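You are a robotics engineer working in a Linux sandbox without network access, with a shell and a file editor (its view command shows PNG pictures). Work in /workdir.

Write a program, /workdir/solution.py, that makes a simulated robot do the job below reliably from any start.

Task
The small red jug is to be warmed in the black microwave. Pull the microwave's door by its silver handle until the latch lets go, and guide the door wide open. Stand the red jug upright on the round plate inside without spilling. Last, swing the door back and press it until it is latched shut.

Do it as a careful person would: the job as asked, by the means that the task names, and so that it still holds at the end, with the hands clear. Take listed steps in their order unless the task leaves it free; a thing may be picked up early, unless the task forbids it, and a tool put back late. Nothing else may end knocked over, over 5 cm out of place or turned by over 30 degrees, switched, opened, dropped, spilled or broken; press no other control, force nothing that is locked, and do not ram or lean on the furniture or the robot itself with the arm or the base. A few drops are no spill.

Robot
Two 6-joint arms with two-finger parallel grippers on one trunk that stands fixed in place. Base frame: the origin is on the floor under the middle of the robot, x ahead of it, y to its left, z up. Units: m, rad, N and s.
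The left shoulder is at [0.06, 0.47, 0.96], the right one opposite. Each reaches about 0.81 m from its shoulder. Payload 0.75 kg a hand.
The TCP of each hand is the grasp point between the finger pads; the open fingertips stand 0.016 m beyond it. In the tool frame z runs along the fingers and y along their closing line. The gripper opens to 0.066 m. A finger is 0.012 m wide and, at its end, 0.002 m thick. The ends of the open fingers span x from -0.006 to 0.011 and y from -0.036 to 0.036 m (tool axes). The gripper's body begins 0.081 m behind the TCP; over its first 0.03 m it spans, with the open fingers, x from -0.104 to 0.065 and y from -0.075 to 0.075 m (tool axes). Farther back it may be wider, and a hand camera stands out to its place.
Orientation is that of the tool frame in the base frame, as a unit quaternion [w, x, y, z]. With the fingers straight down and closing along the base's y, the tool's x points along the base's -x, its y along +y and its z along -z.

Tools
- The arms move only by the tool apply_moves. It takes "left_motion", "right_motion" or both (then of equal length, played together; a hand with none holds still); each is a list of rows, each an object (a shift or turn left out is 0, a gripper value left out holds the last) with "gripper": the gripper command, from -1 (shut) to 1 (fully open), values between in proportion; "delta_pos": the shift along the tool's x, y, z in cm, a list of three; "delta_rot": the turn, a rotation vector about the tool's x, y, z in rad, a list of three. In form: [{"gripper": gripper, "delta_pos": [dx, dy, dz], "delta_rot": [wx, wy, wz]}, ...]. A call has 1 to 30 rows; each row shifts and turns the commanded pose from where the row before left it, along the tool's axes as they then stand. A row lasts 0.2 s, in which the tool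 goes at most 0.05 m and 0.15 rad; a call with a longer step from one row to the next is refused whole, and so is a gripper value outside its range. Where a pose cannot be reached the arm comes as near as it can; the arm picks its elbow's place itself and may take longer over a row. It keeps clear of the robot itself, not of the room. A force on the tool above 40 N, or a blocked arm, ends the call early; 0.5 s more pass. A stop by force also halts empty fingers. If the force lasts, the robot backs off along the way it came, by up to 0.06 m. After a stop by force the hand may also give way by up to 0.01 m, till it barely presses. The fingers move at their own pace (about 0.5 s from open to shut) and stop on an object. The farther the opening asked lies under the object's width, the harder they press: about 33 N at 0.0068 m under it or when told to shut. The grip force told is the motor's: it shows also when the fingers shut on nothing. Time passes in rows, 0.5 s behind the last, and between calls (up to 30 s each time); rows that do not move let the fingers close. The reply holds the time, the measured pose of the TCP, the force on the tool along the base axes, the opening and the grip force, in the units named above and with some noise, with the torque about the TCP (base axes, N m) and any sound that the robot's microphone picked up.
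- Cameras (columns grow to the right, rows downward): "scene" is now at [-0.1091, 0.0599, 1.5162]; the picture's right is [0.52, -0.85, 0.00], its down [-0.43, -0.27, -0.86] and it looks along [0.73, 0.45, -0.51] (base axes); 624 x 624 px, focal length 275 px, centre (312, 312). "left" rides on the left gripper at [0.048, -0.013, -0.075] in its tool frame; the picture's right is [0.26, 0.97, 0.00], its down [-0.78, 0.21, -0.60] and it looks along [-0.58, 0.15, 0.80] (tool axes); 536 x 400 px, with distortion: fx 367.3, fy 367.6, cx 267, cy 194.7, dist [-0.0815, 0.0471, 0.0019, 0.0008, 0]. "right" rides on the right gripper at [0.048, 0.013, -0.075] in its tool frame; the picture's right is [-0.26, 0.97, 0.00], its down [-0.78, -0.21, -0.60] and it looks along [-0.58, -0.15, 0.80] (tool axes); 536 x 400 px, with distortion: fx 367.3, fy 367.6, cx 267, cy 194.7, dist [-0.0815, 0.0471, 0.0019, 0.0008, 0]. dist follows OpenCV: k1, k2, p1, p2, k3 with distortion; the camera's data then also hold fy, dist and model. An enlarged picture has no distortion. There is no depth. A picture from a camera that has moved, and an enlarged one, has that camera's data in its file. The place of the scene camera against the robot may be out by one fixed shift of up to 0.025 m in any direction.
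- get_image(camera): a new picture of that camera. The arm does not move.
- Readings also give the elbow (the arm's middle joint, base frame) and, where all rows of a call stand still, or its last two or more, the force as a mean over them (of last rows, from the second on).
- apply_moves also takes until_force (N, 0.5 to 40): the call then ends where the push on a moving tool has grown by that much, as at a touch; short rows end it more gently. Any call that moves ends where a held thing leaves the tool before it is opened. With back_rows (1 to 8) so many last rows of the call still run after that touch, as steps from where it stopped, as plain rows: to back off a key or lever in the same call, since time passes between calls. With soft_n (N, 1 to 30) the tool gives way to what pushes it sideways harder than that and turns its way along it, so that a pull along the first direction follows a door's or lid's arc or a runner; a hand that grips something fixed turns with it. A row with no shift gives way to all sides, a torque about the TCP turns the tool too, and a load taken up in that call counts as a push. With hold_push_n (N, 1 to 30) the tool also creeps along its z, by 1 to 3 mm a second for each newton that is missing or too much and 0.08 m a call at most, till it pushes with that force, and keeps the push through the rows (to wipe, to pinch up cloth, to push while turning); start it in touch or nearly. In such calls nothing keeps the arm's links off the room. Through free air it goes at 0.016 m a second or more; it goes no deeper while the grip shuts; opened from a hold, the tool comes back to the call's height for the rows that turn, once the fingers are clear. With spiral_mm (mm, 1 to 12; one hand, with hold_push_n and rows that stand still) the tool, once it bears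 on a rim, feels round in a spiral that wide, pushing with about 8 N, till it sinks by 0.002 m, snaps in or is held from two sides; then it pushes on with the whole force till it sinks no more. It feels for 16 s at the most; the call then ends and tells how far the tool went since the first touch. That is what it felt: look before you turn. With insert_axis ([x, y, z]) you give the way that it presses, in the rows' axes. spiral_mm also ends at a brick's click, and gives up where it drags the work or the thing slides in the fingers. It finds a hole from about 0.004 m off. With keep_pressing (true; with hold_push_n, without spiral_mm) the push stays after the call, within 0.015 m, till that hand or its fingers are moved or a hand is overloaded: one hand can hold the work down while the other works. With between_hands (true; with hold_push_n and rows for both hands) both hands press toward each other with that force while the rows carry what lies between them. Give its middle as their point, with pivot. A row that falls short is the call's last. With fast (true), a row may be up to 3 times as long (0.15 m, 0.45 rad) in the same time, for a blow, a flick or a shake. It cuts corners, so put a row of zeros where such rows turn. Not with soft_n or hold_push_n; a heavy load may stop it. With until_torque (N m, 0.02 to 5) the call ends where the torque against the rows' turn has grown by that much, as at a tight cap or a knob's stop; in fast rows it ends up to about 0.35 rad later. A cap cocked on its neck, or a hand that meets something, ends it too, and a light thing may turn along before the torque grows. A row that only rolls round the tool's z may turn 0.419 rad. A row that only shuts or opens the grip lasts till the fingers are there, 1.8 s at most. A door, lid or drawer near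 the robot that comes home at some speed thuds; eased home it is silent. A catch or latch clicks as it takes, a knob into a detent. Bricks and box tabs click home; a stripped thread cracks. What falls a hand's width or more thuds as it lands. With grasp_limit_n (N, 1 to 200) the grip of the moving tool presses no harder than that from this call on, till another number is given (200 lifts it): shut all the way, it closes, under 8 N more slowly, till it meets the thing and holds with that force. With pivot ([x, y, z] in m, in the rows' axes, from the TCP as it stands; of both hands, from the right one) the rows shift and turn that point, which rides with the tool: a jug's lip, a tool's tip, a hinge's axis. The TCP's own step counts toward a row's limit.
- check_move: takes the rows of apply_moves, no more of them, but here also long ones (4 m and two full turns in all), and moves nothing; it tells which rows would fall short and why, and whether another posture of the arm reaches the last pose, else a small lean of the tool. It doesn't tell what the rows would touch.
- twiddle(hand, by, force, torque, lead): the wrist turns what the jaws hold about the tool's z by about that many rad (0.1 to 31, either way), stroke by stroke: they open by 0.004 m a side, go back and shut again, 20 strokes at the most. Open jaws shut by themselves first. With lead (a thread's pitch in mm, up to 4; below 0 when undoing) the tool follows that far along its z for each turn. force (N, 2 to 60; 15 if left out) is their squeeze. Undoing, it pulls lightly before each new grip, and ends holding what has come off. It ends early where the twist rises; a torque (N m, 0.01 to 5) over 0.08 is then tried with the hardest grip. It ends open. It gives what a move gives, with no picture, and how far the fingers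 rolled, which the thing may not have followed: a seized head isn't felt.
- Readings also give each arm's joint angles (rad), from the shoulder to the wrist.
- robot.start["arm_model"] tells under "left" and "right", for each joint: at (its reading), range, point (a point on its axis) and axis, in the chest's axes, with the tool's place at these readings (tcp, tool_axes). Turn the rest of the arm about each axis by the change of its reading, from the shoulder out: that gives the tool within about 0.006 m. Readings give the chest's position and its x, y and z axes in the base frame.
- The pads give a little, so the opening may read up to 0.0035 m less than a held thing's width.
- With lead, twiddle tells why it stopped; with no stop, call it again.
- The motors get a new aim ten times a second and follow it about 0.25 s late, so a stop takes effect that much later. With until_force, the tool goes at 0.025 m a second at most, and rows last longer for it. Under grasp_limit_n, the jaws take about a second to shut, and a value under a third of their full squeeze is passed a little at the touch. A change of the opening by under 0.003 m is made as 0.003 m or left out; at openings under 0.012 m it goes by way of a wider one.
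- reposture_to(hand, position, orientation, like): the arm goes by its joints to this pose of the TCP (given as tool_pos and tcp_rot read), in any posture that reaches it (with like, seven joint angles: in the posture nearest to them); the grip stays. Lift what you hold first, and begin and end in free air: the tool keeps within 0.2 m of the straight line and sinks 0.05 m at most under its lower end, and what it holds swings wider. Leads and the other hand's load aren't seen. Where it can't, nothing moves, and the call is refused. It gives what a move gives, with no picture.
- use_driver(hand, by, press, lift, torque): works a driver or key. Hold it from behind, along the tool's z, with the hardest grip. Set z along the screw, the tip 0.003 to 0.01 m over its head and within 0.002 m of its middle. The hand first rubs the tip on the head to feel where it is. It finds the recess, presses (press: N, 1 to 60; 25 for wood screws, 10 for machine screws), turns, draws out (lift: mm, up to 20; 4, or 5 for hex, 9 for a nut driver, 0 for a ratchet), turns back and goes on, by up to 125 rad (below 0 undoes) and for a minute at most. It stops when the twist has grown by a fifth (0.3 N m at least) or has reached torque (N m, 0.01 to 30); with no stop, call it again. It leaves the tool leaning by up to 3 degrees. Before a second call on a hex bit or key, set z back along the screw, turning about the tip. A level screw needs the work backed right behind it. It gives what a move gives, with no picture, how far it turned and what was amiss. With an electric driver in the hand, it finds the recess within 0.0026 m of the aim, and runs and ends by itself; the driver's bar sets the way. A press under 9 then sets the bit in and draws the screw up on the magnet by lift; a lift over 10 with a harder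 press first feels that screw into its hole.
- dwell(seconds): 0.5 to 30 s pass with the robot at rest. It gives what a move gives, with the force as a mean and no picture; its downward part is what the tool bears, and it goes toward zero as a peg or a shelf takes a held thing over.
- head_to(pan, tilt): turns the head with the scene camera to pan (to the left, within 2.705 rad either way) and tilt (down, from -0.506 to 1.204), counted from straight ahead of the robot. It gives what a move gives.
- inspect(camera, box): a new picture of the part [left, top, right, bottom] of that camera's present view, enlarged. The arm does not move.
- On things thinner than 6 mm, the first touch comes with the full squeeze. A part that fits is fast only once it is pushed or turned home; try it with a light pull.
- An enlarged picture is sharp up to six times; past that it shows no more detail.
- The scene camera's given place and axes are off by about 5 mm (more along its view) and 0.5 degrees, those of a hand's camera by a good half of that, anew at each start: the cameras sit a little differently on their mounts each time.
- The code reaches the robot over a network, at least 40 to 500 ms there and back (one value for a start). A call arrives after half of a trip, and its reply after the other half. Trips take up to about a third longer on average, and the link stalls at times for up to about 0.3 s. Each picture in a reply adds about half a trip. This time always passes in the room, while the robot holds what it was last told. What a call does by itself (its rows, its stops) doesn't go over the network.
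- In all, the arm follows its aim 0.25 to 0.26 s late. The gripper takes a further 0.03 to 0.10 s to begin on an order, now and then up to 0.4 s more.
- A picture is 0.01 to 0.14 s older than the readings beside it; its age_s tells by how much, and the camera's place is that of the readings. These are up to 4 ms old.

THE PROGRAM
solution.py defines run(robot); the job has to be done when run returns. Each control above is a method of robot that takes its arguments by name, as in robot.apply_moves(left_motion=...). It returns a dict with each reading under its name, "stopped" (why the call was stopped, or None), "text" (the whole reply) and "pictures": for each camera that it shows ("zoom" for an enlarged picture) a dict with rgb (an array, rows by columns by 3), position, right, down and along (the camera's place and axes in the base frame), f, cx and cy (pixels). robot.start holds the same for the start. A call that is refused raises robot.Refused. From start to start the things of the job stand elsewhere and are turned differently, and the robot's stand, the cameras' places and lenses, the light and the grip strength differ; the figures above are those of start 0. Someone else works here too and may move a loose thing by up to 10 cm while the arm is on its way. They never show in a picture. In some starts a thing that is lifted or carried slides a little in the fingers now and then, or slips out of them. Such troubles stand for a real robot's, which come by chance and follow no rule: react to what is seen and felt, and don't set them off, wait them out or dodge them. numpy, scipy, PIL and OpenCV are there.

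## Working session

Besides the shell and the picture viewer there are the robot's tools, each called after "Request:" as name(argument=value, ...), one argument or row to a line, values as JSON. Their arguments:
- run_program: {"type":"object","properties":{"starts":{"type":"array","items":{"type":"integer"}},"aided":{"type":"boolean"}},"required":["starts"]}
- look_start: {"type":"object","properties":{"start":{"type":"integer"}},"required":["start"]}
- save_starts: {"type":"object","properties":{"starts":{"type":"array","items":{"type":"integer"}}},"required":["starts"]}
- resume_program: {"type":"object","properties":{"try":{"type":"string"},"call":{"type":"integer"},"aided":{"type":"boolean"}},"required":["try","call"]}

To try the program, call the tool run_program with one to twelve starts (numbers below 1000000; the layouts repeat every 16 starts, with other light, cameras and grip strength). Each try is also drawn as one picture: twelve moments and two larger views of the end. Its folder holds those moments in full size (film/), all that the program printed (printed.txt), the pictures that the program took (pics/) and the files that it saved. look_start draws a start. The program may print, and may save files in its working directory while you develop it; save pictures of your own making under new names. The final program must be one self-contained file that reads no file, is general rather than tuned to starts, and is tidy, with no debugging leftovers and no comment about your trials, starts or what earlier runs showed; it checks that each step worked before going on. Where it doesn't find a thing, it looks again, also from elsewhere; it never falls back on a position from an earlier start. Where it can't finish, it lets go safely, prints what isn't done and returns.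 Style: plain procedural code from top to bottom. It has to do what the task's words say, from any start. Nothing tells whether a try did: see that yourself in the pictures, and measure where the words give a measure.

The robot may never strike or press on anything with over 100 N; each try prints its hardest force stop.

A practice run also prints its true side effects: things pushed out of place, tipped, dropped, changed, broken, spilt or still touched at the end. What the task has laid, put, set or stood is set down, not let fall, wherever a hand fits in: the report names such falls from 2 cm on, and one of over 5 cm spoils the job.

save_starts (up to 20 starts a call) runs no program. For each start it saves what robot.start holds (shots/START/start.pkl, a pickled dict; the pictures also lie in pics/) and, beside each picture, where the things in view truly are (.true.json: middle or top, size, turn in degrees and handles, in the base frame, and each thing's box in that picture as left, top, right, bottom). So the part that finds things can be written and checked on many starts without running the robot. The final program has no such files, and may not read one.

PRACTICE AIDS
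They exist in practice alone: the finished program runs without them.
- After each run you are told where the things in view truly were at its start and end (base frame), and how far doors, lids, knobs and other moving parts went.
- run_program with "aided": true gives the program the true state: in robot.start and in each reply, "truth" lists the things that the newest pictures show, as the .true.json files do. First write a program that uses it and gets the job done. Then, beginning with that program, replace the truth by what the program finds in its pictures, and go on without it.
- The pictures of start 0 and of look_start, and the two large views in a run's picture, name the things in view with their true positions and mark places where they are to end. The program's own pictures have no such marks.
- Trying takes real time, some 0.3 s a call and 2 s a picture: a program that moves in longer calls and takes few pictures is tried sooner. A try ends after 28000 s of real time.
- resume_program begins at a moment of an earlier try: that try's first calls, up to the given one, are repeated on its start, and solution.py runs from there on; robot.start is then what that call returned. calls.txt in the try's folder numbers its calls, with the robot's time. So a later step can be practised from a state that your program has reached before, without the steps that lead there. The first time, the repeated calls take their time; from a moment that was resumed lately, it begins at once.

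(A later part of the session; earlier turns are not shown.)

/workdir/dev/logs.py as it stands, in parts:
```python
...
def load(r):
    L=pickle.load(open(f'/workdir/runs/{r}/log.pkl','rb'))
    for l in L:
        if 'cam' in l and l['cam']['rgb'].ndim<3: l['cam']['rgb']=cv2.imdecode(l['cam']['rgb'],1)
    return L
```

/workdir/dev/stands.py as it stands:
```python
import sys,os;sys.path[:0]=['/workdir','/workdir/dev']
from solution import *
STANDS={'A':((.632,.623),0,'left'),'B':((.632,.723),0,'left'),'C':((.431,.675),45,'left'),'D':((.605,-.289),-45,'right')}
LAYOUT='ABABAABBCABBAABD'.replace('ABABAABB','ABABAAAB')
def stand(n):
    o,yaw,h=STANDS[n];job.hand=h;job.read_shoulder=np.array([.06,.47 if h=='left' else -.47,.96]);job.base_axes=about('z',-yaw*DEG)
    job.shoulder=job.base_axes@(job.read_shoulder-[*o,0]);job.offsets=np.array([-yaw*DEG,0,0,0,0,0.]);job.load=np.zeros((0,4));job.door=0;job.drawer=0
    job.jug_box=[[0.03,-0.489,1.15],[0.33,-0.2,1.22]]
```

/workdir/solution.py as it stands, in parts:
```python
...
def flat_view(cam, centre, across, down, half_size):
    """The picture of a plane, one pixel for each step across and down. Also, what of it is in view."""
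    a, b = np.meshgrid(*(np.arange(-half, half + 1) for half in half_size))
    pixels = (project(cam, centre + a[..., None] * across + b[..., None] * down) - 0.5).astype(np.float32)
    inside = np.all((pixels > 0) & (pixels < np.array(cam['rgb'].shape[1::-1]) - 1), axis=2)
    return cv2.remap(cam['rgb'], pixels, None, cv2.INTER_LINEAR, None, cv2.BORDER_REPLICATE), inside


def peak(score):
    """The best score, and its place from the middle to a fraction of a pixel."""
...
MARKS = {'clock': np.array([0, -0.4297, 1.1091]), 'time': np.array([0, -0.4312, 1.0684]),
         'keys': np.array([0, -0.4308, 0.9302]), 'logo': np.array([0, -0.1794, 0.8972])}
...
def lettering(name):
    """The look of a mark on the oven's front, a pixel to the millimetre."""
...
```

Request:
run_program(
  starts=[108,124,89,105,85,96,94,82,90,81,95,88],
  aided=true,
)

```text
start 108: the program ran to its end; ended at 447 s after 231 calls; force stops 1, the hardest at 40 N; side effects: none; picture: runs/041_start108/film.png
truly, at the start (base frame, m): microwave door middle [0.646, 0.436, 1.011], turned to 0.0 degrees (shut 0.0, open 100.0); starter culture jug middle [0.861, 0.221, 1.183], turned -124.0 degrees; microwave time dial middle [0.621, 0.192, 1.017], turned to -0.0 degrees (shut 0.0, open 330.0); microwave stop button middle [0.63, 0.214, 0.909], slid to -0.0 (shut 0.0, open 0.002); microwave start button middle [0.63, 0.17, 0.909], slid to -0.0 (shut 0.0, open 0.002)
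truly, at the end (base frame, m): microwave door middle [0.646, 0.436, 1.011], turned to -0.0 degrees (shut 0.0, open 100.0)
truly, parts that move: microwave door turns from 0 (shut) to 100 (open) degrees: 0 at the start, 0 to 91.8 on the way, -0 at the end; microwave time dial turns from 0 (shut) to 330 (open) degrees: -0 at the start, -0 to -0 on the way, -0 at the end; microwave stop button slides from 0 (shut) to 2 (open) mm: -0 at the start, -0 to -0 on the way, -0 at the end; microwave start button slides from 0 (shut) to 2 (open) mm: -0 at the start, -0 to -0 on the way, -0 at the end; microwave turntable turns from 0 (shut) to 90 (open) degrees: 0 at the start, -0.1 to 0 on the way, -0.1 at the end; rice cooker heat dial turns from 210 (shut) to 0 (open) degrees: 210 at the start, 210 to 210 on the way, 210 at the end; second sideboard drawer slides from 0 (shut) to 320 (open) mm: 0 at the start, 0 to 0 on the way, 0 at the end; first sideboard drawer slides from 0 (shut) to 320 (open) mm: 0 at the start, 0 to 238.7 on the way, -0 at the end

start 124: the program ran to its end; ended at 1096 s after 667 calls; force stops 0; side effects: none; picture: runs/041_start124/film.png
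truly, at the start (base frame, m): microwave door middle [0.646, 0.436, 1.011], turned to 0.0 degrees (shut 0.0, open 100.0); starter culture jug middle [0.861, 0.221, 1.183], turned -124.0 degrees; microwave time dial middle [0.621, 0.192, 1.017], turned to -0.0 degrees (shut 0.0, open 330.0); microwave stop button middle [0.63, 0.214, 0.909], slid to -0.0 (shut 0.0, open 0.002); microwave start button middle [0.63, 0.17, 0.909], slid to -0.0 (shut 0.0, open 0.002)
truly, at the end (base frame, m): microwave door middle [0.445, 0.616, 1.011], turned to 92.1 degrees (shut 0.0, open 100.0); starter culture jug middle [0.695, 0.525, 1.183], turned -110.0 degrees; microwave plate top [0.826, 0.428, 0.912], turned -90.0 degrees
truly, parts that move: microwave door turns from 0 (shut) to 100 (open) degrees: 0 at the start, 0 to 92.1 on the way, 92.1 at the end; microwave time dial turns from 0 (shut) to 330 (open) degrees: -0 at the start, -0 to -0 on the way, -0 at the end; microwave stop button slides from 0 (shut) to 2 (open) mm: -0 at the start, -0 to -0 on the way, -0 at the end; microwave start button slides from 0 (shut) to 2 (open) mm: -0 at the start, -0 to -0 on the way, -0 at the end; rice cooker heat dial turns from 210 (shut) to 0 (open) degrees: 210 at the start, 210 to 210 on the way, 210 at the end; microwave turntable turns from 0 (shut) to 90 (open) degrees: 0 at the start, 0 to 0 on the way, 0 at the end; second sideboard drawer slides from 0 (shut) to 320 (open) mm: 0 at the start, 0 to 0 on the way, 0 at the end; first sideboard drawer slides from 0 (shut) to 320 (open) mm: 0 at the start, 0 to 237.6 on the way, 0.4 at the end
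Not done: standing the jug on the plate and latching the door (the jug couldn't be picked up).

start 89: the program ran to its end; ended at 391 s after 214 calls; force stops 0; side effects: none; picture: runs/041_start89/film.png
truly, at the start (base frame, m): microwave door middle [0.646, 0.436, 1.011], turned to 0.0 degrees (shut 0.0, open 100.0); starter culture jug middle [0.84, 0.246, 1.183], turned -146.0 degrees; microwave time dial middle [0.621, 0.192, 1.017], turned to -0.0 degrees (shut 0.0, open 330.0); microwave stop button middle [0.63, 0.214, 0.909], slid to -0.0 (shut 0.0, open 0.002)
truly, at the end (base frame, m): microwave door middle [0.646, 0.436, 1.011], turned to -0.0 degrees (shut 0.0, open 100.0); starter culture jug middle [0.793, 0.449, 0.945], turned 90.0 degrees; microwave time dial middle [0.621, 0.192, 1.017], turned to -0.0 degrees (shut 0.0, open 330.0)
truly, parts that move: microwave door turns from 0 (shut) to 100 (open) degrees: 0 at the start, 0 to 92.3 on the way, -0 at the end; microwave time dial turns from 0 (shut) to 330 (open) degrees: -0 at the start, -0 to -0 on the way, -0 at the end; microwave stop button slides from 0 (shut) to 2 (open) mm: -0 at the start, -0 to -0 on the way, -0 at the end; microwave start button slides from 0 (shut) to 2 (open) mm: -0 at the start, -0 to -0 on the way, -0 at the end; rice cooker heat dial turns from 210 (shut) to 0 (open) degrees: 210 at the start, 210 to 210 on the way, 210 at the end; microwave turntable turns from 0 (shut) to 90 (open) degrees: 0 at the start, -0.2 to 0 on the way, -0.2 at the end; second sideboard drawer slides from 0 (shut) to 320 (open) mm: 0 at the start, 0 to 0 on the way, 0 at the end; first sideboard drawer slides from 0 (shut) to 320 (open) mm: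 0 at the start, 0 to 240.7 on the way, 1 at the end

start 105: the program ran to its end; ended at 423 s after 227 calls; force stops 0; side effects: none; picture: runs/041_start105/film.png
truly, at the start (base frame, m): microwave door middle [0.646, 0.436, 1.011], turned to 0.0 degrees (shut 0.0, open 100.0); starter culture jug middle [0.84, 0.246, 1.183], turned -146.0 degrees; microwave plate top [0.826, 0.428, 0.912], turned -90.0 degrees; microwave time dial middle [0.621, 0.192, 1.017], turned to -0.0 degrees (shut 0.0, open 330.0); microwave stop button middle [0.63, 0.214, 0.909], slid to -0.0 (shut 0.0, open 0.002); microwave start button middle [0.63, 0.17, 0.909], slid to -0.0 (shut 0.0, open 0.002)
truly, at the end (base frame, m): microwave door middle [0.646, 0.436, 1.011], turned to -0.0 degrees (shut 0.0, open 100.0); starter culture jug middle [0.796, 0.447, 0.945], turned 87.0 degrees; microwave time dial middle [0.621, 0.192, 1.017], turned to -0.0 degrees (shut 0.0, open 330.0)
truly, parts that move: microwave door turns from 0 (shut) to 100 (open) degrees: 0 at the start, 0 to 91.9 on the way, -0 at the end; microwave time dial turns from 0 (shut) to 330 (open) degrees: -0 at the start, -0 to -0 on the way, -0 at the end; microwave stop button slides from 0 (shut) to 2 (open) mm: -0 at the start, -0 to -0 on the way, -0 at the end; microwave start button slides from 0 (shut) to 2 (open) mm: -0 at the start, -0 to -0 on the way, -0 at the end; microwave turntable turns from 0 (shut) to 90 (open) degrees: 0 at the start, -0.2 to 0 on the way, -0 at the end; rice cooker heat dial turns from 210 (shut) to 0 (open) degrees: 210 at the start, 210 to 210 on the way, 210 at the end; second sideboard drawer slides from 0 (shut) to 320 (open) mm: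 0 at the start, 0 to 0 on the way, 0 at the end; first sideboard drawer slides from 0 (shut) to 320 (open) mm: 0 at the start, 0 to 237.9 on the way, -0 at the end

start 85: the program ran to its end; ended at 384 s after 233 calls; force stops 0; side effects: best spoon was pushed out of place; picture: runs/041_start85/film.png
truly, at the start (base frame, m): microwave door middle [0.646, 0.436, 1.011], turned to 0.0 degrees (shut 0.0, open 100.0); starter culture jug middle [0.833, 0.187, 1.183], turned 143.0 degrees; microwave time dial middle [0.621, 0.192, 1.017], turned to -0.0 degrees (shut 0.0, open 330.0); microwave stop button middle [0.63, 0.214, 0.909], slid to -0.0 (shut 0.0, open 0.002)
truly, at the end (base frame, m): microwave door middle [0.445, 0.614, 1.011], turned to 91.4 degrees (shut 0.0, open 100.0); starter culture jug middle [0.805, 0.312, 1.183], turned -176.0 degrees; microwave plate top [0.826, 0.428, 0.912], turned -90.0 degrees
truly, parts that move: microwave door turns from 0 (shut) to 100 (open) degrees: 0 at the start, 0 to 91.4 on the way, 91.4 at the end; microwave time dial turns from 0 (shut) to 330 (open) degrees: -0 at the start, -0 to -0 on the way, -0 at the end; microwave stop button slides from 0 (shut) to 2 (open) mm: -0 at the start, -0 to -0 on the way, -0 at the end; microwave start button slides from 0 (shut) to 2 (open) mm: -0 at the start, -0 to -0 on the way, -0 at the end; rice cooker heat dial turns from 210 (shut) to 0 (open) degrees: 210 at the start, 210 to 210 on the way, 210 at the end; microwave turntable turns from 0 (shut) to 90 (open) degrees: 0 at the start, 0 to 0 on the way, 0 at the end; second sideboard drawer slides from 0 (shut) to 320 (open) mm: 0 at the start, 0 to 0 on the way, 0 at the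 end; first sideboard drawer slides from 0 (shut) to 320 (open) mm: 0 at the start, 0 to 241 on the way, -0 at the end
Not done: standing the jug on the plate and latching the door (the spoon wasn't found again).
Not done: putting the spoon back (the spoon wasn't found again).

start 96: the program ran to its end; ended at 419 s after 208 calls; force stops 0; side effects: none; picture: runs/041_start96/film.png
truly, at the start (base frame, m): microwave door middle [0.646, 0.436, 1.011], turned to 0.0 degrees (shut 0.0, open 100.0); starter culture jug middle [0.81, 0.18, 1.183], turned 38.0 degrees; microwave time dial middle [0.621, 0.192, 1.017], turned to -0.0 degrees (shut 0.0, open 330.0); microwave stop button middle [0.63, 0.214, 0.909], slid to -0.0 (shut 0.0, open 0.002); microwave start button middle [0.63, 0.17, 0.909], slid to -0.0 (shut 0.0, open 0.002)
truly, at the end (base frame, m): microwave door middle [0.646, 0.436, 1.011], turned to -0.0 degrees (shut 0.0, open 100.0); starter culture jug middle [0.793, 0.409, 0.945], turned -79.0 degrees; microwave time dial middle [0.621, 0.192, 1.017], turned to -0.0 degrees (shut 0.0, open 330.0)
truly, parts that move: microwave door turns from 0 (shut) to 100 (open) degrees: 0 at the start, 0 to 92.5 on the way, -0 at the end; microwave time dial turns from 0 (shut) to 330 (open) degrees: -0 at the start, -0 to -0 on the way, -0 at the end; microwave stop button slides from 0 (shut) to 2 (open) mm: -0 at the start, -0 to -0 on the way, -0 at the end; microwave start button slides from 0 (shut) to 2 (open) mm: -0 at the start, -0 to -0 on the way, -0 at the end; rice cooker heat dial turns from 210 (shut) to 0 (open) degrees: 210 at the start, 210 to 210 on the way, 210 at the end; microwave turntable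 turns from 0 (shut) to 90 (open) degrees: 0 at the start, 0 to 0 on the way, -0 at the end; second sideboard drawer slides from 0 (shut) to 320 (open) mm: 0 at the start, 0 to 0 on the way, 0 at the end; first sideboard drawer slides from 0 (shut) to 320 (open) mm: 0 at the start, 0 to 240.8 on the way, -0 at the end

start 94: the program ran to its end; ended at 410 s after 222 calls; force stops 1, the hardest at 40 N; side effects: none; picture: runs/041_start94/film.png
truly, at the start (base frame, m): microwave door middle [0.646, 0.536, 1.011], turned to 0.0 degrees (shut 0.0, open 100.0); starter culture jug middle [0.866, 0.293, 1.183], turned 50.0 degrees; microwave time dial middle [0.621, 0.292, 1.017], turned to -0.0 degrees (shut 0.0, open 330.0); microwave stop button middle [0.63, 0.314, 0.909], slid to -0.0 (shut 0.0, open 0.002); microwave start button middle [0.63, 0.27, 0.909], slid to -0.0 (shut 0.0, open 0.002)
truly, at the end (base frame, m): microwave door middle [0.646, 0.536, 1.011], turned to -0.0 degrees (shut 0.0, open 100.0); microwave time dial middle [0.621, 0.292, 1.017], turned to -0.0 degrees (shut 0.0, open 330.0)
truly, parts that move: microwave door turns from 0 (shut) to 100 (open) degrees: 0 at the start, 0 to 91.8 on the way, -0 at the end; microwave time dial turns from 0 (shut) to 330 (open) degrees: -0 at the start, -0 to -0 on the way, -0 at the end; microwave stop button slides from 0 (shut) to 2 (open) mm: -0 at the start, -0 to -0 on the way, -0 at the end; microwave start button slides from 0 (shut) to 2 (open) mm: -0 at the start, -0 to -0 on the way, -0 at the end; rice cooker heat dial turns from 210 (shut) to 0 (open) degrees: 210 at the start, 210 to 210 on the way, 210 at the end; microwave turntable turns from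 0 (shut) to 90 (open) degrees: 0 at the start, 0 to 0.1 on the way, 0.1 at the end; second sideboard drawer slides from 0 (shut) to 320 (open) mm: 0 at the start, 0 to 0 on the way, 0 at the end; first sideboard drawer slides from 0 (shut) to 320 (open) mm: 0 at the start, 0 to 237.5 on the way, -0 at the end

start 82: the program ran to its end; ended at 448 s after 218 calls; force stops 0; side effects: none; picture: runs/041_start82/film.png
truly, at the start (base frame, m): microwave door middle [0.646, 0.436, 1.011], turned to 0.0 degrees (shut 0.0, open 100.0); starter culture jug middle [0.798, 0.177, 1.183], turned 144.0 degrees; microwave time dial middle [0.621, 0.192, 1.017], turned to -0.0 degrees (shut 0.0, open 330.0); microwave stop button middle [0.63, 0.214, 0.909], slid to -0.0 (shut 0.0, open 0.002); microwave start button middle [0.63, 0.17, 0.909], slid to -0.0 (shut 0.0, open 0.002)
truly, at the end (base frame, m): microwave door middle [0.646, 0.436, 1.011], turned to -0.0 degrees (shut 0.0, open 100.0); starter culture jug middle [0.793, 0.407, 0.945], turned -87.0 degrees; microwave time dial middle [0.621, 0.192, 1.017], turned to -0.0 degrees (shut 0.0, open 330.0)
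truly, parts that move: microwave door turns from 0 (shut) to 100 (open) degrees: 0 at the start, 0 to 92.1 on the way, -0 at the end; microwave time dial turns from 0 (shut) to 330 (open) degrees: -0 at the start, -0 to -0 on the way, -0 at the end; microwave stop button slides from 0 (shut) to 2 (open) mm: -0 at the start, -0 to -0 on the way, -0 at the end; microwave start button slides from 0 (shut) to 2 (open) mm: -0 at the start, -0 to -0 on the way, -0 at the end; microwave turntable turns from 0 (shut) to 90 (open) degrees: 0 at the start, 0 to 0 on the way, -0 at the end; rice cooker heat dial turns from 210 (shut) to 0 (open) degrees: 210 at the start, 210 to 210 on the way, 210 at the end; second sideboard drawer slides from 0 (shut) to 320 (open) mm: 0 at the start, 0 to 0 on the way, 0 at the end; first sideboard drawer slides from 0 (shut) to 320 (open) mm: 0 at the start, 0 to 242.2 on the way, 0.8 at the end

start 90: the program ran to its end; ended at 53 s after 33 calls; force stops 0; side effects: none; picture: runs/041_start90/film.png
truly, at the start (base frame, m): microwave door middle [0.646, 0.536, 1.011], turned to 0.0 degrees (shut 0.0, open 100.0); starter culture jug middle [0.842, 0.296, 1.183], turned 49.0 degrees; microwave time dial middle [0.621, 0.292, 1.017], turned to -0.0 degrees (shut 0.0, open 330.0)
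truly, at the end (base frame, m): microwave door middle [0.646, 0.536, 1.011], turned to 0.0 degrees (shut 0.0, open 100.0); starter culture jug middle [0.842, 0.296, 1.183], turned 49.0 degrees; microwave time dial middle [0.621, 0.292, 1.017], turned to -0.0 degrees (shut 0.0, open 330.0)
truly, parts that move: microwave door turns from 0 (shut) to 100 (open) degrees: 0 at the start, 0 to 0 on the way, 0 at the end; microwave time dial turns from 0 (shut) to 330 (open) degrees: -0 at the start, -0 to -0 on the way, -0 at the end; microwave stop button slides from 0 (shut) to 2 (open) mm: -0 at the start, -0 to -0 on the way, -0 at the end; microwave start button slides from 0 (shut) to 2 (open) mm: -0 at the start, -0 to -0 on the way, -0 at the end; microwave turntable turns from 0 (shut) to 90 (open) degrees: 0 at the start, 0 to 0 on the way, 0 at the end; rice cooker heat dial turns from 210 (shut) to 0 (open) degrees: 210 at the start, 210 to 210 on the way, 210 at the end; second sideboard drawer slides from 0 (shut) to 320 (open) mm: 0 at the start, 0 to 0 on the way, 0 at the end; first sideboard drawer slides from 0 (shut) to 320 (open) mm: 0 at the start, 0 to 0 on the way, 0 at the end
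Not done: the whole job (the hand's camera didn't see the microwave's front).

start 81: the program ran to its end; ended at 429 s after 202 calls; force stops 0; side effects: none; picture: runs/041_start81/film.png
truly, at the start (base frame, m): microwave door middle [0.646, 0.536, 1.011], turned to 0.0 degrees (shut 0.0, open 100.0); starter culture jug middle [0.854, 0.368, 1.183], turned -21.0 degrees; microwave time dial middle [0.621, 0.292, 1.017], turned to -0.0 degrees (shut 0.0, open 330.0)
truly, at the end (base frame, m): microwave door middle [0.646, 0.536, 1.011], turned to -0.0 degrees (shut 0.0, open 100.0); starter culture jug middle [0.79, 0.503, 0.945], turned -88.0 degrees; microwave time dial middle [0.621, 0.292, 1.017], turned to -0.0 degrees (shut 0.0, open 330.0)
truly, parts that move: microwave door turns from 0 (shut) to 100 (open) degrees: 0 at the start, 0 to 91.3 on the way, -0 at the end; microwave time dial turns from 0 (shut) to 330 (open) degrees: -0 at the start, -0 to -0 on the way, -0 at the end; microwave start button slides from 0 (shut) to 2 (open) mm: -0 at the start, -0 to -0 on the way, -0 at the end; microwave stop button slides from 0 (shut) to 2 (open) mm: -0 at the start, -0 to -0 on the way, -0 at the end; rice cooker heat dial turns from 210 (shut) to 0 (open) degrees: 210 at the start, 210 to 210 on the way, 210 at the end; microwave turntable turns from 0 (shut) to 90 (open) degrees: 0 at the start, 0 to 0 on the way, 0 at the end; second sideboard drawer slides from 0 (shut) to 320 (open) mm: 0 at the start, 0 to 0 on the way, 0 at the end; first sideboard drawer slides from 0 (shut) to 320 (open) mm: 0 at the start, 0 to 238.4 on the way, -0 at the end

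start 95: the program ran to its end; ended at 147 s after 75 calls; force stops 0; side effects: none; picture: runs/041_start95/film.png
truly, at the start (base frame, m): microwave door middle [0.482, -0.431, 1.011], turned to 0.0 degrees (shut 0.0, open 100.0); starter culture jug middle [0.425, -0.621, 1.183], turned 41.0 degrees; microwave time dial middle [0.291, -0.586, 1.017], turned to -0.0 degrees (shut 0.0, open 330.0); microwave stop button middle [0.313, -0.577, 0.909], slid to -0.0 (shut 0.0, open 0.002); microwave start button middle [0.282, -0.608, 0.909], slid to -0.0 (shut 0.0, open 0.002); microwave turntable middle [0.604, -0.565, 0.908], turned to 0.0 degrees (shut 0.0, open 90.0)
truly, at the end (base frame, m): microwave door middle [0.482, -0.431, 1.011], turned to -0.0 degrees (shut 0.0, open 100.0); starter culture jug middle [0.619, -0.502, 0.945], turned 70.0 degrees; microwave plate top [0.604, -0.565, 0.912], turned -135.0 degrees; microwave time dial middle [0.291, -0.586, 1.017], turned to -0.0 degrees (shut 0.0, open 330.0); microwave stop button middle [0.313, -0.577, 0.909], slid to -0.0 (shut 0.0, open 0.002); microwave start button middle [0.282, -0.608, 0.909], slid to -0.0 (shut 0.0, open 0.002)
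truly, parts that move: microwave door turns from 0 (shut) to 100 (open) degrees: 0 at the start, 0 to 80 on the way, -0 at the end; microwave time dial turns from 0 (shut) to 330 (open) degrees: -0 at the start, -0 to -0 on the way, -0 at the end; microwave stop button slides from 0 (shut) to 2 (open) mm: -0 at the start, -0 to -0 on the way, -0 at the end; microwave start button slides from 0 (shut) to 2 (open) mm: -0 at the start, -0 to -0 on the way, -0 at the end; microwave turntable turns from 0 (shut) to 90 (open) degrees: 0 at the start, -0.2 to 0 on the way, -0.1 at the end; rice cooker heat dial turns from 210 (shut) to 0 (open) degrees: 210 at the start, 210 to 210 on the way, 210 at the end; first sideboard drawer slides from 0 (shut) to 320 (open) mm: 0 at the start, 0 to 0 on the way, 0 at the end

start 88: the program ran to its end; ended at 105 s after 64 calls; force stops 3, the hardest at 40 N; side effects: none; picture: runs/041_start88/film.png
truly, at the start (base frame, m): microwave door middle [0.573, 0.553, 1.011], turned to 0.0 degrees (shut 0.0, open 100.0); starter culture jug middle [0.724, 0.496, 1.183], turned 109.0 degrees; microwave plate top [0.706, 0.675, 0.912], turned -45.0 degrees
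truly, at the end (base frame, m): microwave door middle [0.564, 0.543, 1.011], turned to 4.0 degrees (shut 0.0, open 100.0); starter culture jug middle [0.724, 0.496, 1.183], turned 109.0 degrees; microwave plate top [0.706, 0.675, 0.912], turned -45.0 degrees
truly, parts that move: microwave door turns from 0 (shut) to 100 (open) degrees: 0 at the start, 0 to 5.4 on the way, 4 at the end; microwave time dial turns from 0 (shut) to 330 (open) degrees: -0 at the start, -0 to -0 on the way, -0 at the end; microwave start button slides from 0 (shut) to 2 (open) mm: -0 at the start, -0 to -0 on the way, -0 at the end; microwave stop button slides from 0 (shut) to 2 (open) mm: -0 at the start, -0 to -0 on the way, -0 at the end; rice cooker heat dial turns from 210 (shut) to 0 (open) degrees: 210 at the start, 210 to 210 on the way, 210 at the end; microwave turntable turns from 0 (shut) to 90 (open) degrees: 0 at the start, 0 to 0 on the way, 0 at the end; first sideboard drawer slides from 0 (shut) to 320 (open) mm: 0 at the start, 0 to 0 on the way, 0 at the end
Not done: the whole job (the door didn't open).
```

```bash
cd /workdir; for s in 90 88; do echo == $s; grep -v " settle \| afresh \| down \| leg " runs/041_start$s/trace.txt | cut -c1-220; done
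```

```text
== 90
11 oven [-0.5609 -0.2564  0.96  ] [-0.0004  0.      0.      0.      0.      0.    ] [-0.7478 -0.6587  1.4802]
15 view [-0.23, -0.43, 1.02] [] inf
17 view [-0.28, -0.36, 1.04] [] inf
20 view [-0.16, -0.18, 1.08] [] inf
24 view [-0.14, -0.54, 0.97] [] inf
27 view [-0.2, -0.54, 1.21] [] inf
32 view [-0.16, -0.35, 1.04] [] inf
34 view [-0.14, -0.44, 1.1] [] inf
37 view [-0.14, -0.35, 0.93] [] inf
41 view [-0.2, -0.34, 1.13] [] inf
44 view [-0.24, -0.16, 1.04] [] inf
49 view [-0.23, -0.44, 0.98] [] inf
50 view [-0.12, -0.44, 1.06] [] inf
50 FAILED the whole job the hand's camera didn't see the microwave's front
== 88
11 oven [-0.4267  0.1306  0.96  ] [-0.787  0.     0.     0.     0.     0.   ] [-0.8381 -0.0126  1.4962]
18 view [-0.23, -0.43, 1.02] [] inf
20 view [-0.28, -0.36, 1.04] ['clock', 'time', 'keys', 'logo'] 2.595
22 view [-0.16, -0.18, 1.08] [] inf
24 view [-0.16, -0.35, 1.04] ['clock', 'time', 'keys'] 0.1864
28 view [-0.14, -0.35, 0.93] ['clock', 'time', 'keys'] 0.06583
33 view [-0.2, -0.34, 1.13] ['clock', 'time', 'keys', 'logo'] 0.06579
36 view [-0.24, -0.16, 1.04] [] inf
42 view [-0.23, -0.33, 0.93] ['clock', 'time', 'keys'] 0.06262
47 tips 2
47 calibrated 7.64 [-0.0147  0.0875  0.1295  0.3062  0.5493  2.6522] [-0.4053  0.1163  0.9599] [-0.0047  0.0015  0.0019  0.0011  0.0029  0.0002] [-0.3  0.3 -0.2  0.1 -0.2  0.1  0.2 -0.4  0.5 -0.2 -0.2 -0.6  0.5 -0.7  1.1
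  0.5  0.2  0.6  0. ]
47 swing [86. 45. 10. 80.]
60 handle 0 (0.0115, 30.2) [-0.0009  0.0009  0.0026]
61 cut stopped in row 4 (left hand): the force on the tool passed its limit at 40 N (the readings are from after the stop); the commanded pose is now the measured one ['stops so far: 1, the hardest at 40 N', 'stopped in 
62 pulled 0.2178 (0.0117, 30.2)  [0.1, 1.4, 6.0]
62 swung 0.2178 (0.0117, 30.2)  [0.1, 1.4, 6.0] [0.0001 0.0007 0.0021]
71 handle 0.2178 (0.0115, 30.1) [ 0.0006  0.0006 -0.0015]
73 cut stopped in row 6 (left hand): the force on the tool passed its limit at 40 N (the readings are from after the stop); the commanded pose is now the measured one ['stops so far: 2, the hardest at 40 N', 'stopped in 
74 pulled 0.2646 (0.0117, 30.2)  [-3.0, 1.3, 4.8]
74 swung 0.2646 (0.0117, 30.2)  [-3.0, 1.3, 4.8] [ 0.0001  0.0009 -0.0013]
83 handle 0.2646 (0.0115, 29.6) [-0.0006  0.0004 -0.0021]
85 cut stopped in row 5 (left hand): the force on the tool passed its limit at 40 N (the readings are from after the stop); the commanded pose is now the measured one ['stops so far: 3, the hardest at 40 N', 'stopped in 
86 pulled 1.887 (0.0117, 30.2)  [-6.0, 2.1, 6.0]
86 swung 1.887 (0.0117, 30.2)  [-6.0, 2.1, 6.0] [ 0.      0.     -0.0021]
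98 handle 1.887 (0.0067, 30.2) [0.0034 0.0057 0.0002]
102 FAILED the whole job the door didn't open
```

```bash
cd /workdir; for s in 124 85; do echo == $s; grep -v " settle \| afresh \| down \| leg \| view \| tips \| calibrated \| pull \| pushed \| snapshot " runs/041_start$s/trace.txt | cut -c1-150 | head -90; done
```

```text
== 124
11 oven [-0.5882 -0.1474  0.96  ] [-0.0048  0.      0.      0.      0.      0.    ] [-0.76   -0.5449  1.5155]
  1.  -0.2 -1.1 -1.6  2.6  0.5 -0.2  1.6 -1.5  0.6 -0.4  0.3  1.2  0.5]
36 swing [92. 45. 20. 40.]
43 handle 0 (0.0118, 33.0) [ 0.001   0.0011 -0.0005]
48 pulled 9.777 (0.0118, 33.4)  [15.2, -6.9, 2.6]
55 swung 92.23 (0.0118, 32.8)  [-6.9, -11.9, 0.1] [-0.001   0.0001  0.0023]
59 jug [ 0.2442 -0.3864  1.15  ] True
66 ahead [-0.0104 -0.002   0.    ]
66 yaw 2.0986266 234
66 plan [ 0.2438 -0.3884  1.15  ] 234 0.8587 None None
92 slid 0.2379 (0.0068, 32.7) [19.5, 3.9, -0.7] 
101 spoon 0.5907388 [-0.2381 -0.2501  0.695 ] 1.5
121 leaning (0.0087, 33.3) 0.074 [-0.     -0.0006  0.0007]
132 at end [ 0.0011 -0.0005 -0.0007]
139 armed (0.0118, 32.9) 0.81298417
139 jug [ 0.2442 -0.3864  1.15  ] True
139 stroke 0.8586 0.8396 0.8296 -1 -5.369 -0.06201 0.02504
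144 ahead [-0.0408 -0.005   0.    ]
149 armed (0.0118, 32.8) 0.80528474
149 jug [ 0.2442 -0.3864  1.15  ] True
149 stroke 0.8586 0.8396 0.8296 -1 -5.369 -0.06201 0.02504
157 ahead [-0.042 -0.005  0.   ]
162 armed (0.0118, 33.0) 0.7874815
162 jug [ 0.2442 -0.3864  1.15  ] True
162 stroke 0.8586 0.8396 0.8296 -1 -5.369 -0.06201 0.02504
168 ahead None
173 armed (0.0118, 32.8) 0.8005621
173 jug [ 0.2442 -0.3864  1.15  ] True
173 stroke 0.8586 0.8396 0.8296 -1 -5.369 -0.06201 0.02504
179 ahead None
183 armed (0.0118, 32.6) 0.79428905
183 jug [ 0.2442 -0.3864  1.15  ] True
183 stroke 0.8586 0.8396 0.8296 -1 -5.369 -0.06201 0.02504
189 ahead None
213 laid (0.011, 33.3) [ 0.0058 -0.0002  0.0035]
218 jug [ 0.2442 -0.3864  1.15  ] True
222 ahead [-0.0092 -0.002   0.    ]
222 yaw 2.0518858 234
222 plan [ 0.2438 -0.3884  1.15  ] 234 0.8587 None None
226 spoon 0.46150684 [-0.2251 -0.2502  0.695 ] 0
247 leaning (0.0084, 33.0) 0.074 [-0.0003  0.001  -0.0004]
258 at end [-0.0009  0.0005  0.    ]
265 armed (0.0118, 33.1) 0.8042854
265 jug [ 0.2442 -0.3864  1.15  ] True
265 stroke 0.8586 0.8396 0.8296 -1 -5.369 -0.06201 0.02504
274 ahead [-0.042 -0.005  0.   ]
279 armed (0.0118, 32.7) 0.7853689
279 jug [ 0.2442 -0.3864  1.15  ] True
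279 stroke 0.8586 0.8396 0.8296 -1 -5.369 -0.06201 0.02504
285 ahead [-0.0408 -0.005   0.    ]
289 armed (0.0118, 33.1) 0.79454076
289 jug [ 0.2442 -0.3864  1.15  ] True
289 stroke 0.8586 0.8396 0.8296 -1 -5.369 -0.06201 0.02504
294 ahead None
299 armed (0.0118, 33.1) 0.81808645
299 jug [ 0.2442 -0.3864  1.15  ] True
299 stroke 0.8586 0.8396 0.8296 -1 -5.369 -0.06201 0.02504
304 ahead None
309 armed (0.0118, 32.7) 0.7966474
309 jug [ 0.2442 -0.3864  1.15  ] True
309 stroke 0.8586 0.8396 0.8296 -1 -5.369 -0.06201 0.02504
314 ahead [-0.0396 -0.005   0.    ]
339 laid (0.0103, 33.1) [ 0.0006 -0.0012  0.0042]
344 jug [ 0.2442 -0.3864  1.15  ] True
347 ahead [-0.008 -0.002  0.   ]
347 yaw 2.1413538 234
347 plan [ 0.2437 -0.3884  1.15  ] 234 0.8587 None None
351 spoon 0.4417668 [-0.2289 -0.2502  0.695 ] 0
375 leaning (0.0087, 33.1) 0.074 [-0.0001  0.0016  0.0005]
386 at end [ 0.0001 -0.0004 -0.0006]
393 armed (0.0118, 32.9) 0.8249318
393 jug [ 0.2442 -0.3864  1.15  ] True
393 stroke 0.8586 0.8396 0.8296 -1 -5.369 -0.06201 0.02504
403 ahead [-0.042 -0.005  0.   ]
408 armed (0.0118, 33.2) 0.788398
408 jug [ 0.2442 -0.3864  1.15  ] True
408 stroke 0.8586 0.8396 0.8296 -1 -5.369 -0.06201 0.02504
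415 ahead [-0.042 -0.005  0.   ]
420 armed (0.0118, 32.6) 0.79579365
420 jug [ 0.2442 -0.3864  1.15  ] True
420 stroke 0.8586 0.8396 0.8296 -1 -5.369 -0.06201 0.02504
427 ahead None
431 armed (0.0118, 33.4) 0.7928947
431 jug [ 0.2442 -0.3864  1.15  ] True
431 stroke 0.8586 0.8396 0.8296 -1 -5.369 -0.06201 0.02504
438 ahead None
443 armed (0.0118, 33.4) 0.78496706
443 jug [ 0.2442 -0.3864  1.15  ] True
443 stroke 0.8586 0.8396 0.8296 -1 -5.369 -0.06201 0.02504
449 ahead [-0.042 -0.005  0.   ]
== 85
13 oven [-0.5773 -0.1434  0.96  ] [-0.0083  0.      0.      0.      0.      0.    ] [-0.7546 -0.5552  1.4893]
  0.7 -0.1  0.9 -0.5  0.2  0.3 -0.6  0.5 -0.4 -0.5 -1.2  0.2  0.7 -0.1]
38 swing [92. 45. 20. 40.]
48 handle 0 (0.0117, 33.0) [ 0.0009  0.0009 -0.0004]
53 pulled 9.866 (0.0117, 32.8)  [15.0, -6.7, 2.8]
62 swung 92 (0.0117, 32.1)  [0.2, -12.3, -3.6] [-0.      0.      0.0001]
66 jug [ 0.2158 -0.446   1.15  ] True
75 ahead [-0.0192  0.002   0.    ]
75 yaw 1.0401838 144
75 plan [ 0.2164 -0.4441  1.15  ] 144 0.8413 None None
100 slid 0.238 (0.0072, 33.2) [19.1, 1.4, 0.0] 
109 spoon 0.6129021 [-0.2389 -0.2969  0.695 ] 0
129 leaning (0.0087, 33.3) 0.074 [0.0011 0.001  0.0001]
143 at end [-0.0003 -0.0001  0.0004]
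147 cut stopped in row 10 (left hand): the held thing left the tool; the commanded pose is now the measured one ['stopped in row 10 (left hand): the h
151 spoon 0.17635567 [-0.2435 -0.2469  0.695 ] -13.5
153 spoon 0.2717798 [-0.2272 -0.3011  0.695 ] -15
155 spoon 0.16999783 [-0.241 -0.25   0.695] -12
186 spoon 0.5992762 [-0.2589 -0.2997  0.695 ] 0
210 spoon 0.5376501 [-0.2399 -0.2982  0.695 ] 0
233 leaning (0.0084, 32.3) 0.074 [-0.0001  0.001   0.0002]
246 at end [-0.0007  0.0008 -0.0004]
253 armed (0.0114, 33.2) 0.78648907
253 jug [ 0.2158 -0.446   1.15  ] True
253 stroke 0.8414 0.8363 0.6579 1 25.9 -0.01778 0.01111
260 ahead [-0.0136  0.002   0.    ]
268 lane (0.0114, 33.0) [0.0009 0.0002 0.0004]
276 cut stopped in row 30 (left hand): the held thing left the tool; the commanded pose is now the measured one ['stopped in row 30 (left hand): the h
277 swept (0.0, 22.4) [ 0.0987 -0.1836 -0.0029]
287 armed (0.0, 22.4) 0.13080522
287 jug [ 0.1919 -0.3087  1.15  ] True
291 ahead [-0.0068 -0.0006  0.    ]
291 yaw 0.00018366337 9
291 plan [ 0.1918 -0.3093  1.15  ] 9 0.7806 None None
295 spoon 0.15943344 [-0.24   -0.2457  0.695 ] -12
297 spoon 0.19222808 [-0.2295 -0.2898  0.695 ] 15
299 spoon 0.19205742 [-0.2324 -0.2909  0.695 ] 15
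314 spoon 0.17867647 [-0.2405 -0.2456  0.695 ] -15
316 spoon 0.2180871 [-0.2284 -0.306   0.695 ] -13.5
318 spoon 0.17980073 [-0.2312 -0.3032  0.695 ] -15
322 lost
322 lost
322 FAILED standing the jug on the plate and latching the door the spoon wasn't found again
326 spoon 0.18703474 [-0.2434 -0.3501  0.695 ] 15
328 spoon 0.21229333 [-0.2283 -0.3067  0.695 ] -13.5
330 spoon 0.18140398 [-0.2418 -0.2491  0.695 ] -13.5
347 spoon 0.16254888 [-0.2403 -0.2484  0.695 ] -10.5
348 spoon 0.15478016 [-0.2435 -0.3365  0.695 ] 9
350 spoon 0.18249205 [-0.2417 -0.2492  0.695 ] -13.5
354 lost
354 lost
354 FAILED putting the spoon back the spoon wasn't found again
```

```bash
cd /workdir/dev; cat show.py logs.py; python3 show.py 041_start90 4 400 view 0:8
```

```text
# show.py RUN cols size tag[,tag..] [from:to] -> m.png
import sys,pickle,cv2,numpy as np
from logs import load
L=[]
for r in sys.argv[1].split(','): L+=load(r)
cols,size=int(sys.argv[2]),int(sys.argv[3]);tags=sys.argv[4].split(',')
P=[l for l in L if l['tag'] in tags and 'cam' in l]
if len(sys.argv)>5: P=P[slice(*[int(x) if x else None for x in sys.argv[5].split(':')])]
T=[]
for l in P:
    im=l['cam']['rgb'];t=np.zeros((size,size,3),np.uint8);h=int(size*im.shape[0]/im.shape[1]);t[:h]=cv2.resize(im,(size,h),interpolation=cv2.INTER_AREA)
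    cv2.putText(t,'%s %.0f'%(l['tag'],l['clock']),(4,16),0,.5,(255,255,0),1);T.append(t)
while len(T)%cols: T.append(T[0]*0)
cv2.imwrite('/workdir/m.png',np.vstack([np.hstack(T[k:k+cols]) for k in range(0,len(T),cols)])[...,::-1])
import pickle,cv2
def load(r):
    L=pickle.load(open(f'/workdir/runs/{r}/log.pkl','rb'))
    for l in L:
        if 'cam' in l and l['cam']['rgb'].ndim<3: l['cam']['rgb']=cv2.imdecode(l['cam']['rgb'],1)
    return L
```

View /workdir/m.png

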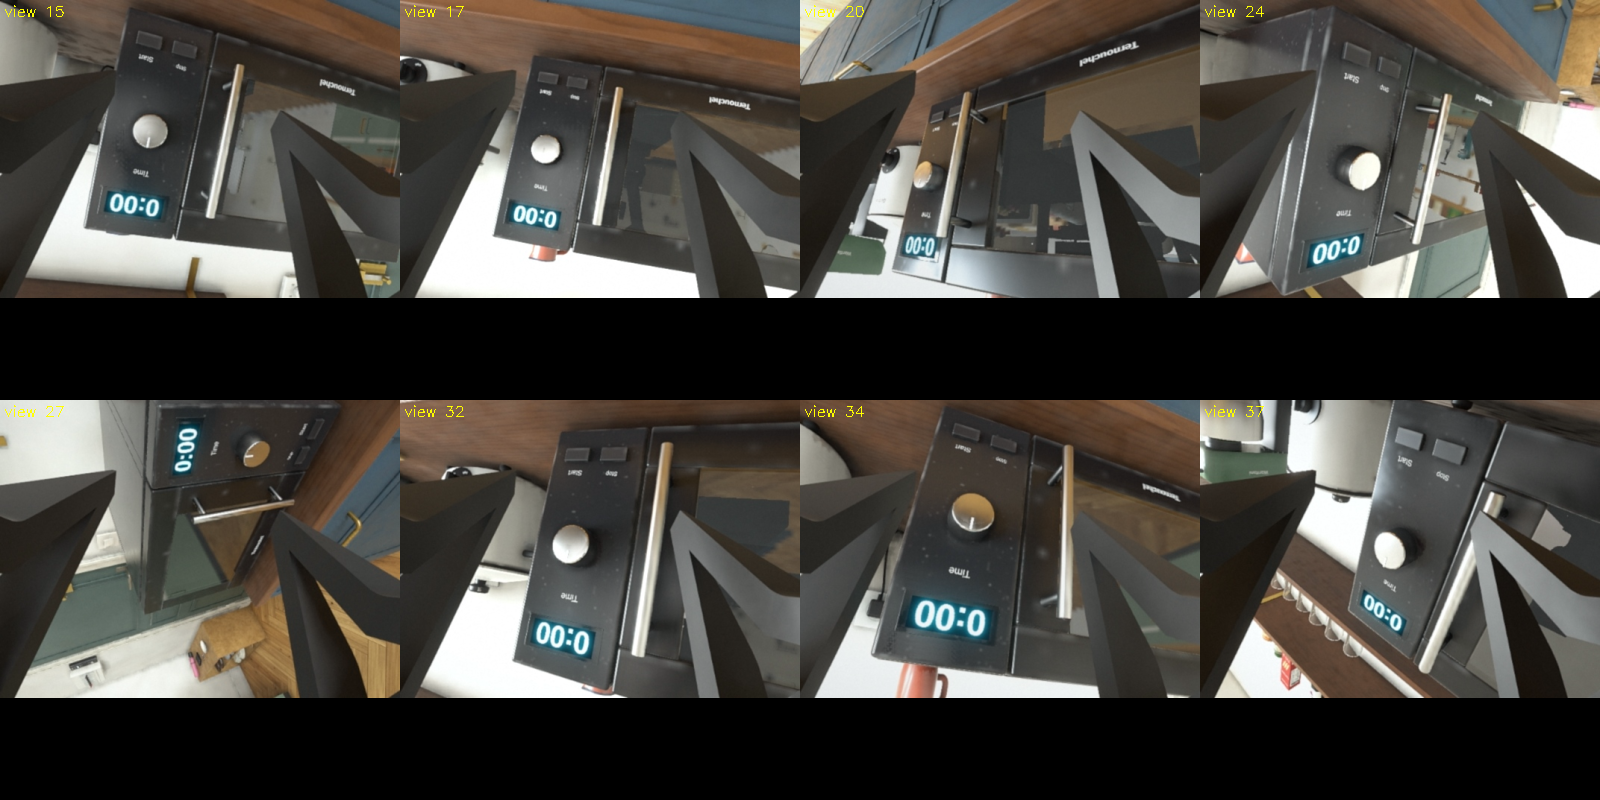

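```bash
cd /workdir/dev; cat > t43.py <<'E'
from stands import *
import solution as S
from logs import load
np.set_printoptions(precision=3,suppress=True,linewidth=200)
T=[]
for r in sys.argv[1].split(','):
  out=[]
  for l in load(r):
    if l['tag']!='view': continue
    cam=l['cam'];ink=lettering('clock');half=np.array(ink.shape[::-1])//2
    picture,_=flat_view(cam,MARKS['clock'],-.001*Y,-.001*Z,half+70)
    white=cv2.GaussianBlur(picture.min(2).astype(np.float32),(0,0),1.2)
    sc,at=peak(cv2.matchTemplate(white+np.random.default_rng(0).normal(0,2,white.shape).astype(np.float32),ink,cv2.TM_CCOEFF_NORMED))
    out.append('%.2f(%d,%d)'%(sc,*at));T.append(picture)
  print(r,*out)
T=T[:12]
while len(T)%6:T.append(T[0]*0)
cv2.imwrite('/workdir/m.png',np.vstack([np.hstack(T[k:k+6]) for k in range(0,len(T),6)])[...,::-1])
E
python3 t43.py 041_start90,041_start88,041_start85,041_start124,041_start95,041_start81,041_start82,041_start94,041_start96,041_start89,041_start105,041_start108
```

```text
041_start90 0.69(0,4) 0.67(-3,7) 0.38(-14,4) 0.69(7,7) 0.74(5,-6) 0.59(-1,8) 0.63(1,2) -1.00(0,0) 0.69(-4,2) 0.39(-2,-15) 0.71(0,4) 0.61(1,3)
041_start88 0.75(-22,-7) 0.81(-18,-2) 0.73(-3,2) 0.88(0,0) 0.89(0,0) 0.88(0,0) 0.54(1,0) 0.88(0,0)
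041_start85 0.89(-24,10) 0.86(1,3) 0.76(2,3) 0.87(0,0) 0.89(0,0) 0.86(0,0)
041_start124 0.87(-15,-14) 0.86(-4,10) 0.81(5,2) 0.87(1,0) 0.89(0,2) 0.88(0,0)
041_start95 0.80(27,-3) 0.81(0,1) 0.89(0,0) 0.89(-2,0) 0.85(0,1) 0.88(0,0)
041_start81 0.89(-17,7) 0.87(4,3) 0.78(2,0) 0.89(-1,0) 0.89(2,0) 0.86(0,0)
041_start82 0.89(23,-16) 0.88(-1,0) 0.70(-3,3) 0.88(-4,-3) 0.89(3,1) 0.87(1,0) 0.90(1,0)
041_start94 0.83(1,-11) 0.87(-4,4) 0.76(4,0) 0.87(1,0) 0.89(1,0) 0.87(0,0)
041_start96 0.73(13,-18) 0.78(17,-17) 0.55(-14,6) 0.87(-1,0) 0.90(4,3) 0.87(1,0) 0.88(1,0) 0.87(0,0)
041_start89 0.80(27,-37) 0.88(0,-4) 0.64(-1,3) 0.87(-3,-3) 0.89(1,2) 0.88(2,0) 0.88(0,0)
041_start105 0.86(39,-33) 0.89(0,-1) 0.73(0,1) 0.88(0,-1) 0.90(1,2) 0.87(2,0) 0.90(0,1)
041_start108 0.81(-14,-14) 0.84(-2,11) 0.79(6,0) 0.84(3,0) 0.90(-1,3) 0.86(0,0)
```

View /workdir/m.png

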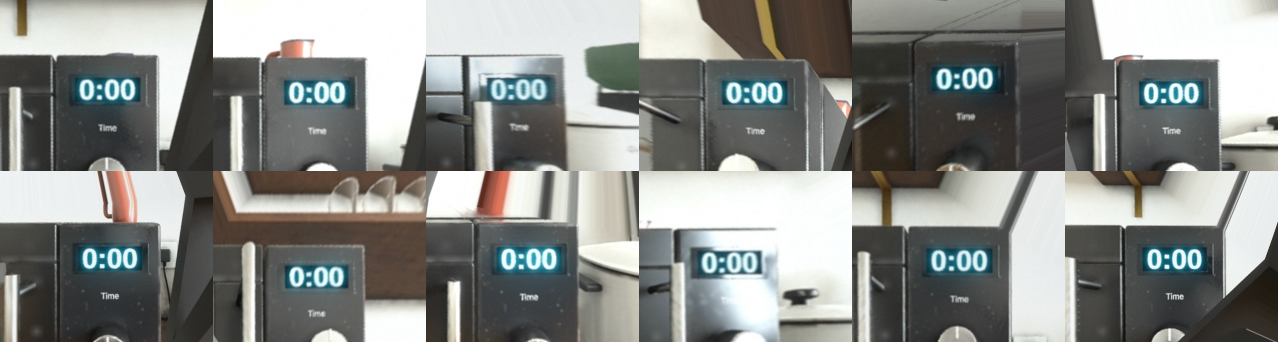

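```bash
cd /workdir; grep -v " settle \| afresh \| down \| leg \| view \| tips \| calibrated \| pull \| pushed \| snapshot \| armed \| jug \| at end \| leaning " runs/041_start124/trace.txt | cut -c1-150 | awk '$1>450' | grep -v "stroke 0.8586\|ahead None\|ahead \[-0.04"; echo; grep "stroke\|plan\|cut\|FAILED" runs/041_start108/trace.txt | cut -c1-170; cd dev; python3 show.py 041_start124 4 400 ahead 0:8
```

```text
475 laid (0.011, 33.6) [ 0.0084 -0.0029  0.0033]
484 ahead [-0.0104 -0.002   0.    ]
484 yaw 2.0470505 234
484 plan [ 0.2438 -0.3884  1.15  ] 234 0.8587 None None
488 spoon 0.46124506 [-0.2208 -0.2539  0.695 ] 0
603 laid (0.0106, 32.8) [ 0.0051 -0.0007  0.0034]
612 ahead [-0.0104 -0.002   0.    ]
612 yaw 2.0081341 234
612 plan [ 0.2437 -0.3884  1.15  ] 234 0.8587 None None
616 spoon 0.4774417 [-0.2228 -0.2507  0.695 ] 0
683 ahead [-0.0396 -0.005   0.    ]
696 ahead [-0.0396 -0.0057  0.    ]
732 laid (0.0106, 33.2) [ 0.0082 -0.0023  0.0032]
741 ahead [-0.0104 -0.002   0.    ]
741 yaw 2.0985394 234
741 plan [ 0.2438 -0.3884  1.15  ] 234 0.8587 None None
745 spoon 0.45647684 [-0.2193 -0.2499  0.695 ] -1.5
838 ahead [-0.0312 -0.0033  0.    ]
850 unsettled 7 10.26 [[0.18, 1.43, -1.36, 0.42, 1.43, -0.43], [-0.41, 0.33, -1.43, 0.6, 0.66, 0.42]]
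850 lane (0.0118, 33.0) [ 0.0001 -0.0003 -0.0102]
856 swept (0.0118, 32.8) [-0.0014  0.0023 -0.0094]
888 laid (0.011, 32.8) [ 0.0029 -0.0008  0.0035]
897 ahead [-0.008  -0.0008  0.    ]
897 yaw 0.80531394 201
897 plan [ 0.2044 -0.4404  1.15  ] 201 0.8376 None None
901 spoon 0.41302314 [-0.2322 -0.2516  0.695 ] 0
946 stroke 0.8375 0.8365 0.6628 1 27.48 0.04603 0.0224
955 ahead [0.0004 0.     0.    ]
967 unsettled 7 20.15 [[-0.12, 1.43, -1.43, -0.03, 1.43, -0.2], [-0.02, 0.03, -1.43, 0.23, 0.64, 0.08]]
967 lane (0.0118, 32.5) [ 0.0006  0.0007 -0.0208]
985 swept (0.0118, 32.6) [-0.0033  0.0007 -0.0082]
1016 laid (0.0106, 33.1) [-0.0008  0.0005  0.0042]
1025 ahead [-0.0012 -0.0014  0.    ]
1025 yaw 0.0 189
1027 ahead [-0.0004 -0.0008  0.    ]
1027 yaw 1.1534783 198
1027 plan [ 0.0782 -0.0748  1.15  ] 198 0.6637 None (array([ 0.965 , -0.0418, -0.2588]), array([ 0.072, -0.08 ,  1.197]), array([ 0.6815,  0.6845, -0.
1032 like 0.8366
1037 like 0.7678
1058 turned (0.049, 33.3) [-0.0033  0.0001  0.0036]
1067 spoon 0.4003583 [-0.238  -0.2505  0.695 ] 0

71 plan [ 0.2389 -0.3878  1.15  ] 234 0.8549 None None
150 stroke 0.8549 0.8398 0.8242 -1 -5.411 -0.0621 0.02104
194 stroke 0.8326 0.8354 0.6661 1 26.81 0.05485 0.02144
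265 cut stopped in row 1 (left hand): the force on the tool passed its limit at 40 N (the readings are from after the stop); the commanded pose is now the measured one ['
279 plan [ 0.0901 -0.0843  1.15  ] 198 0.6753 None (array([ 0.9642, -0.0585, -0.2588]), array([ 0.072 , -0.0861,  1.197 ]), array([ 0.6886,  0.6773, -0.2588]))
321 plan [ 0.0711 -0.0904  1.15  ] 246 0.6558 [ 0.8529 -0.3797 -0.3584] None
```

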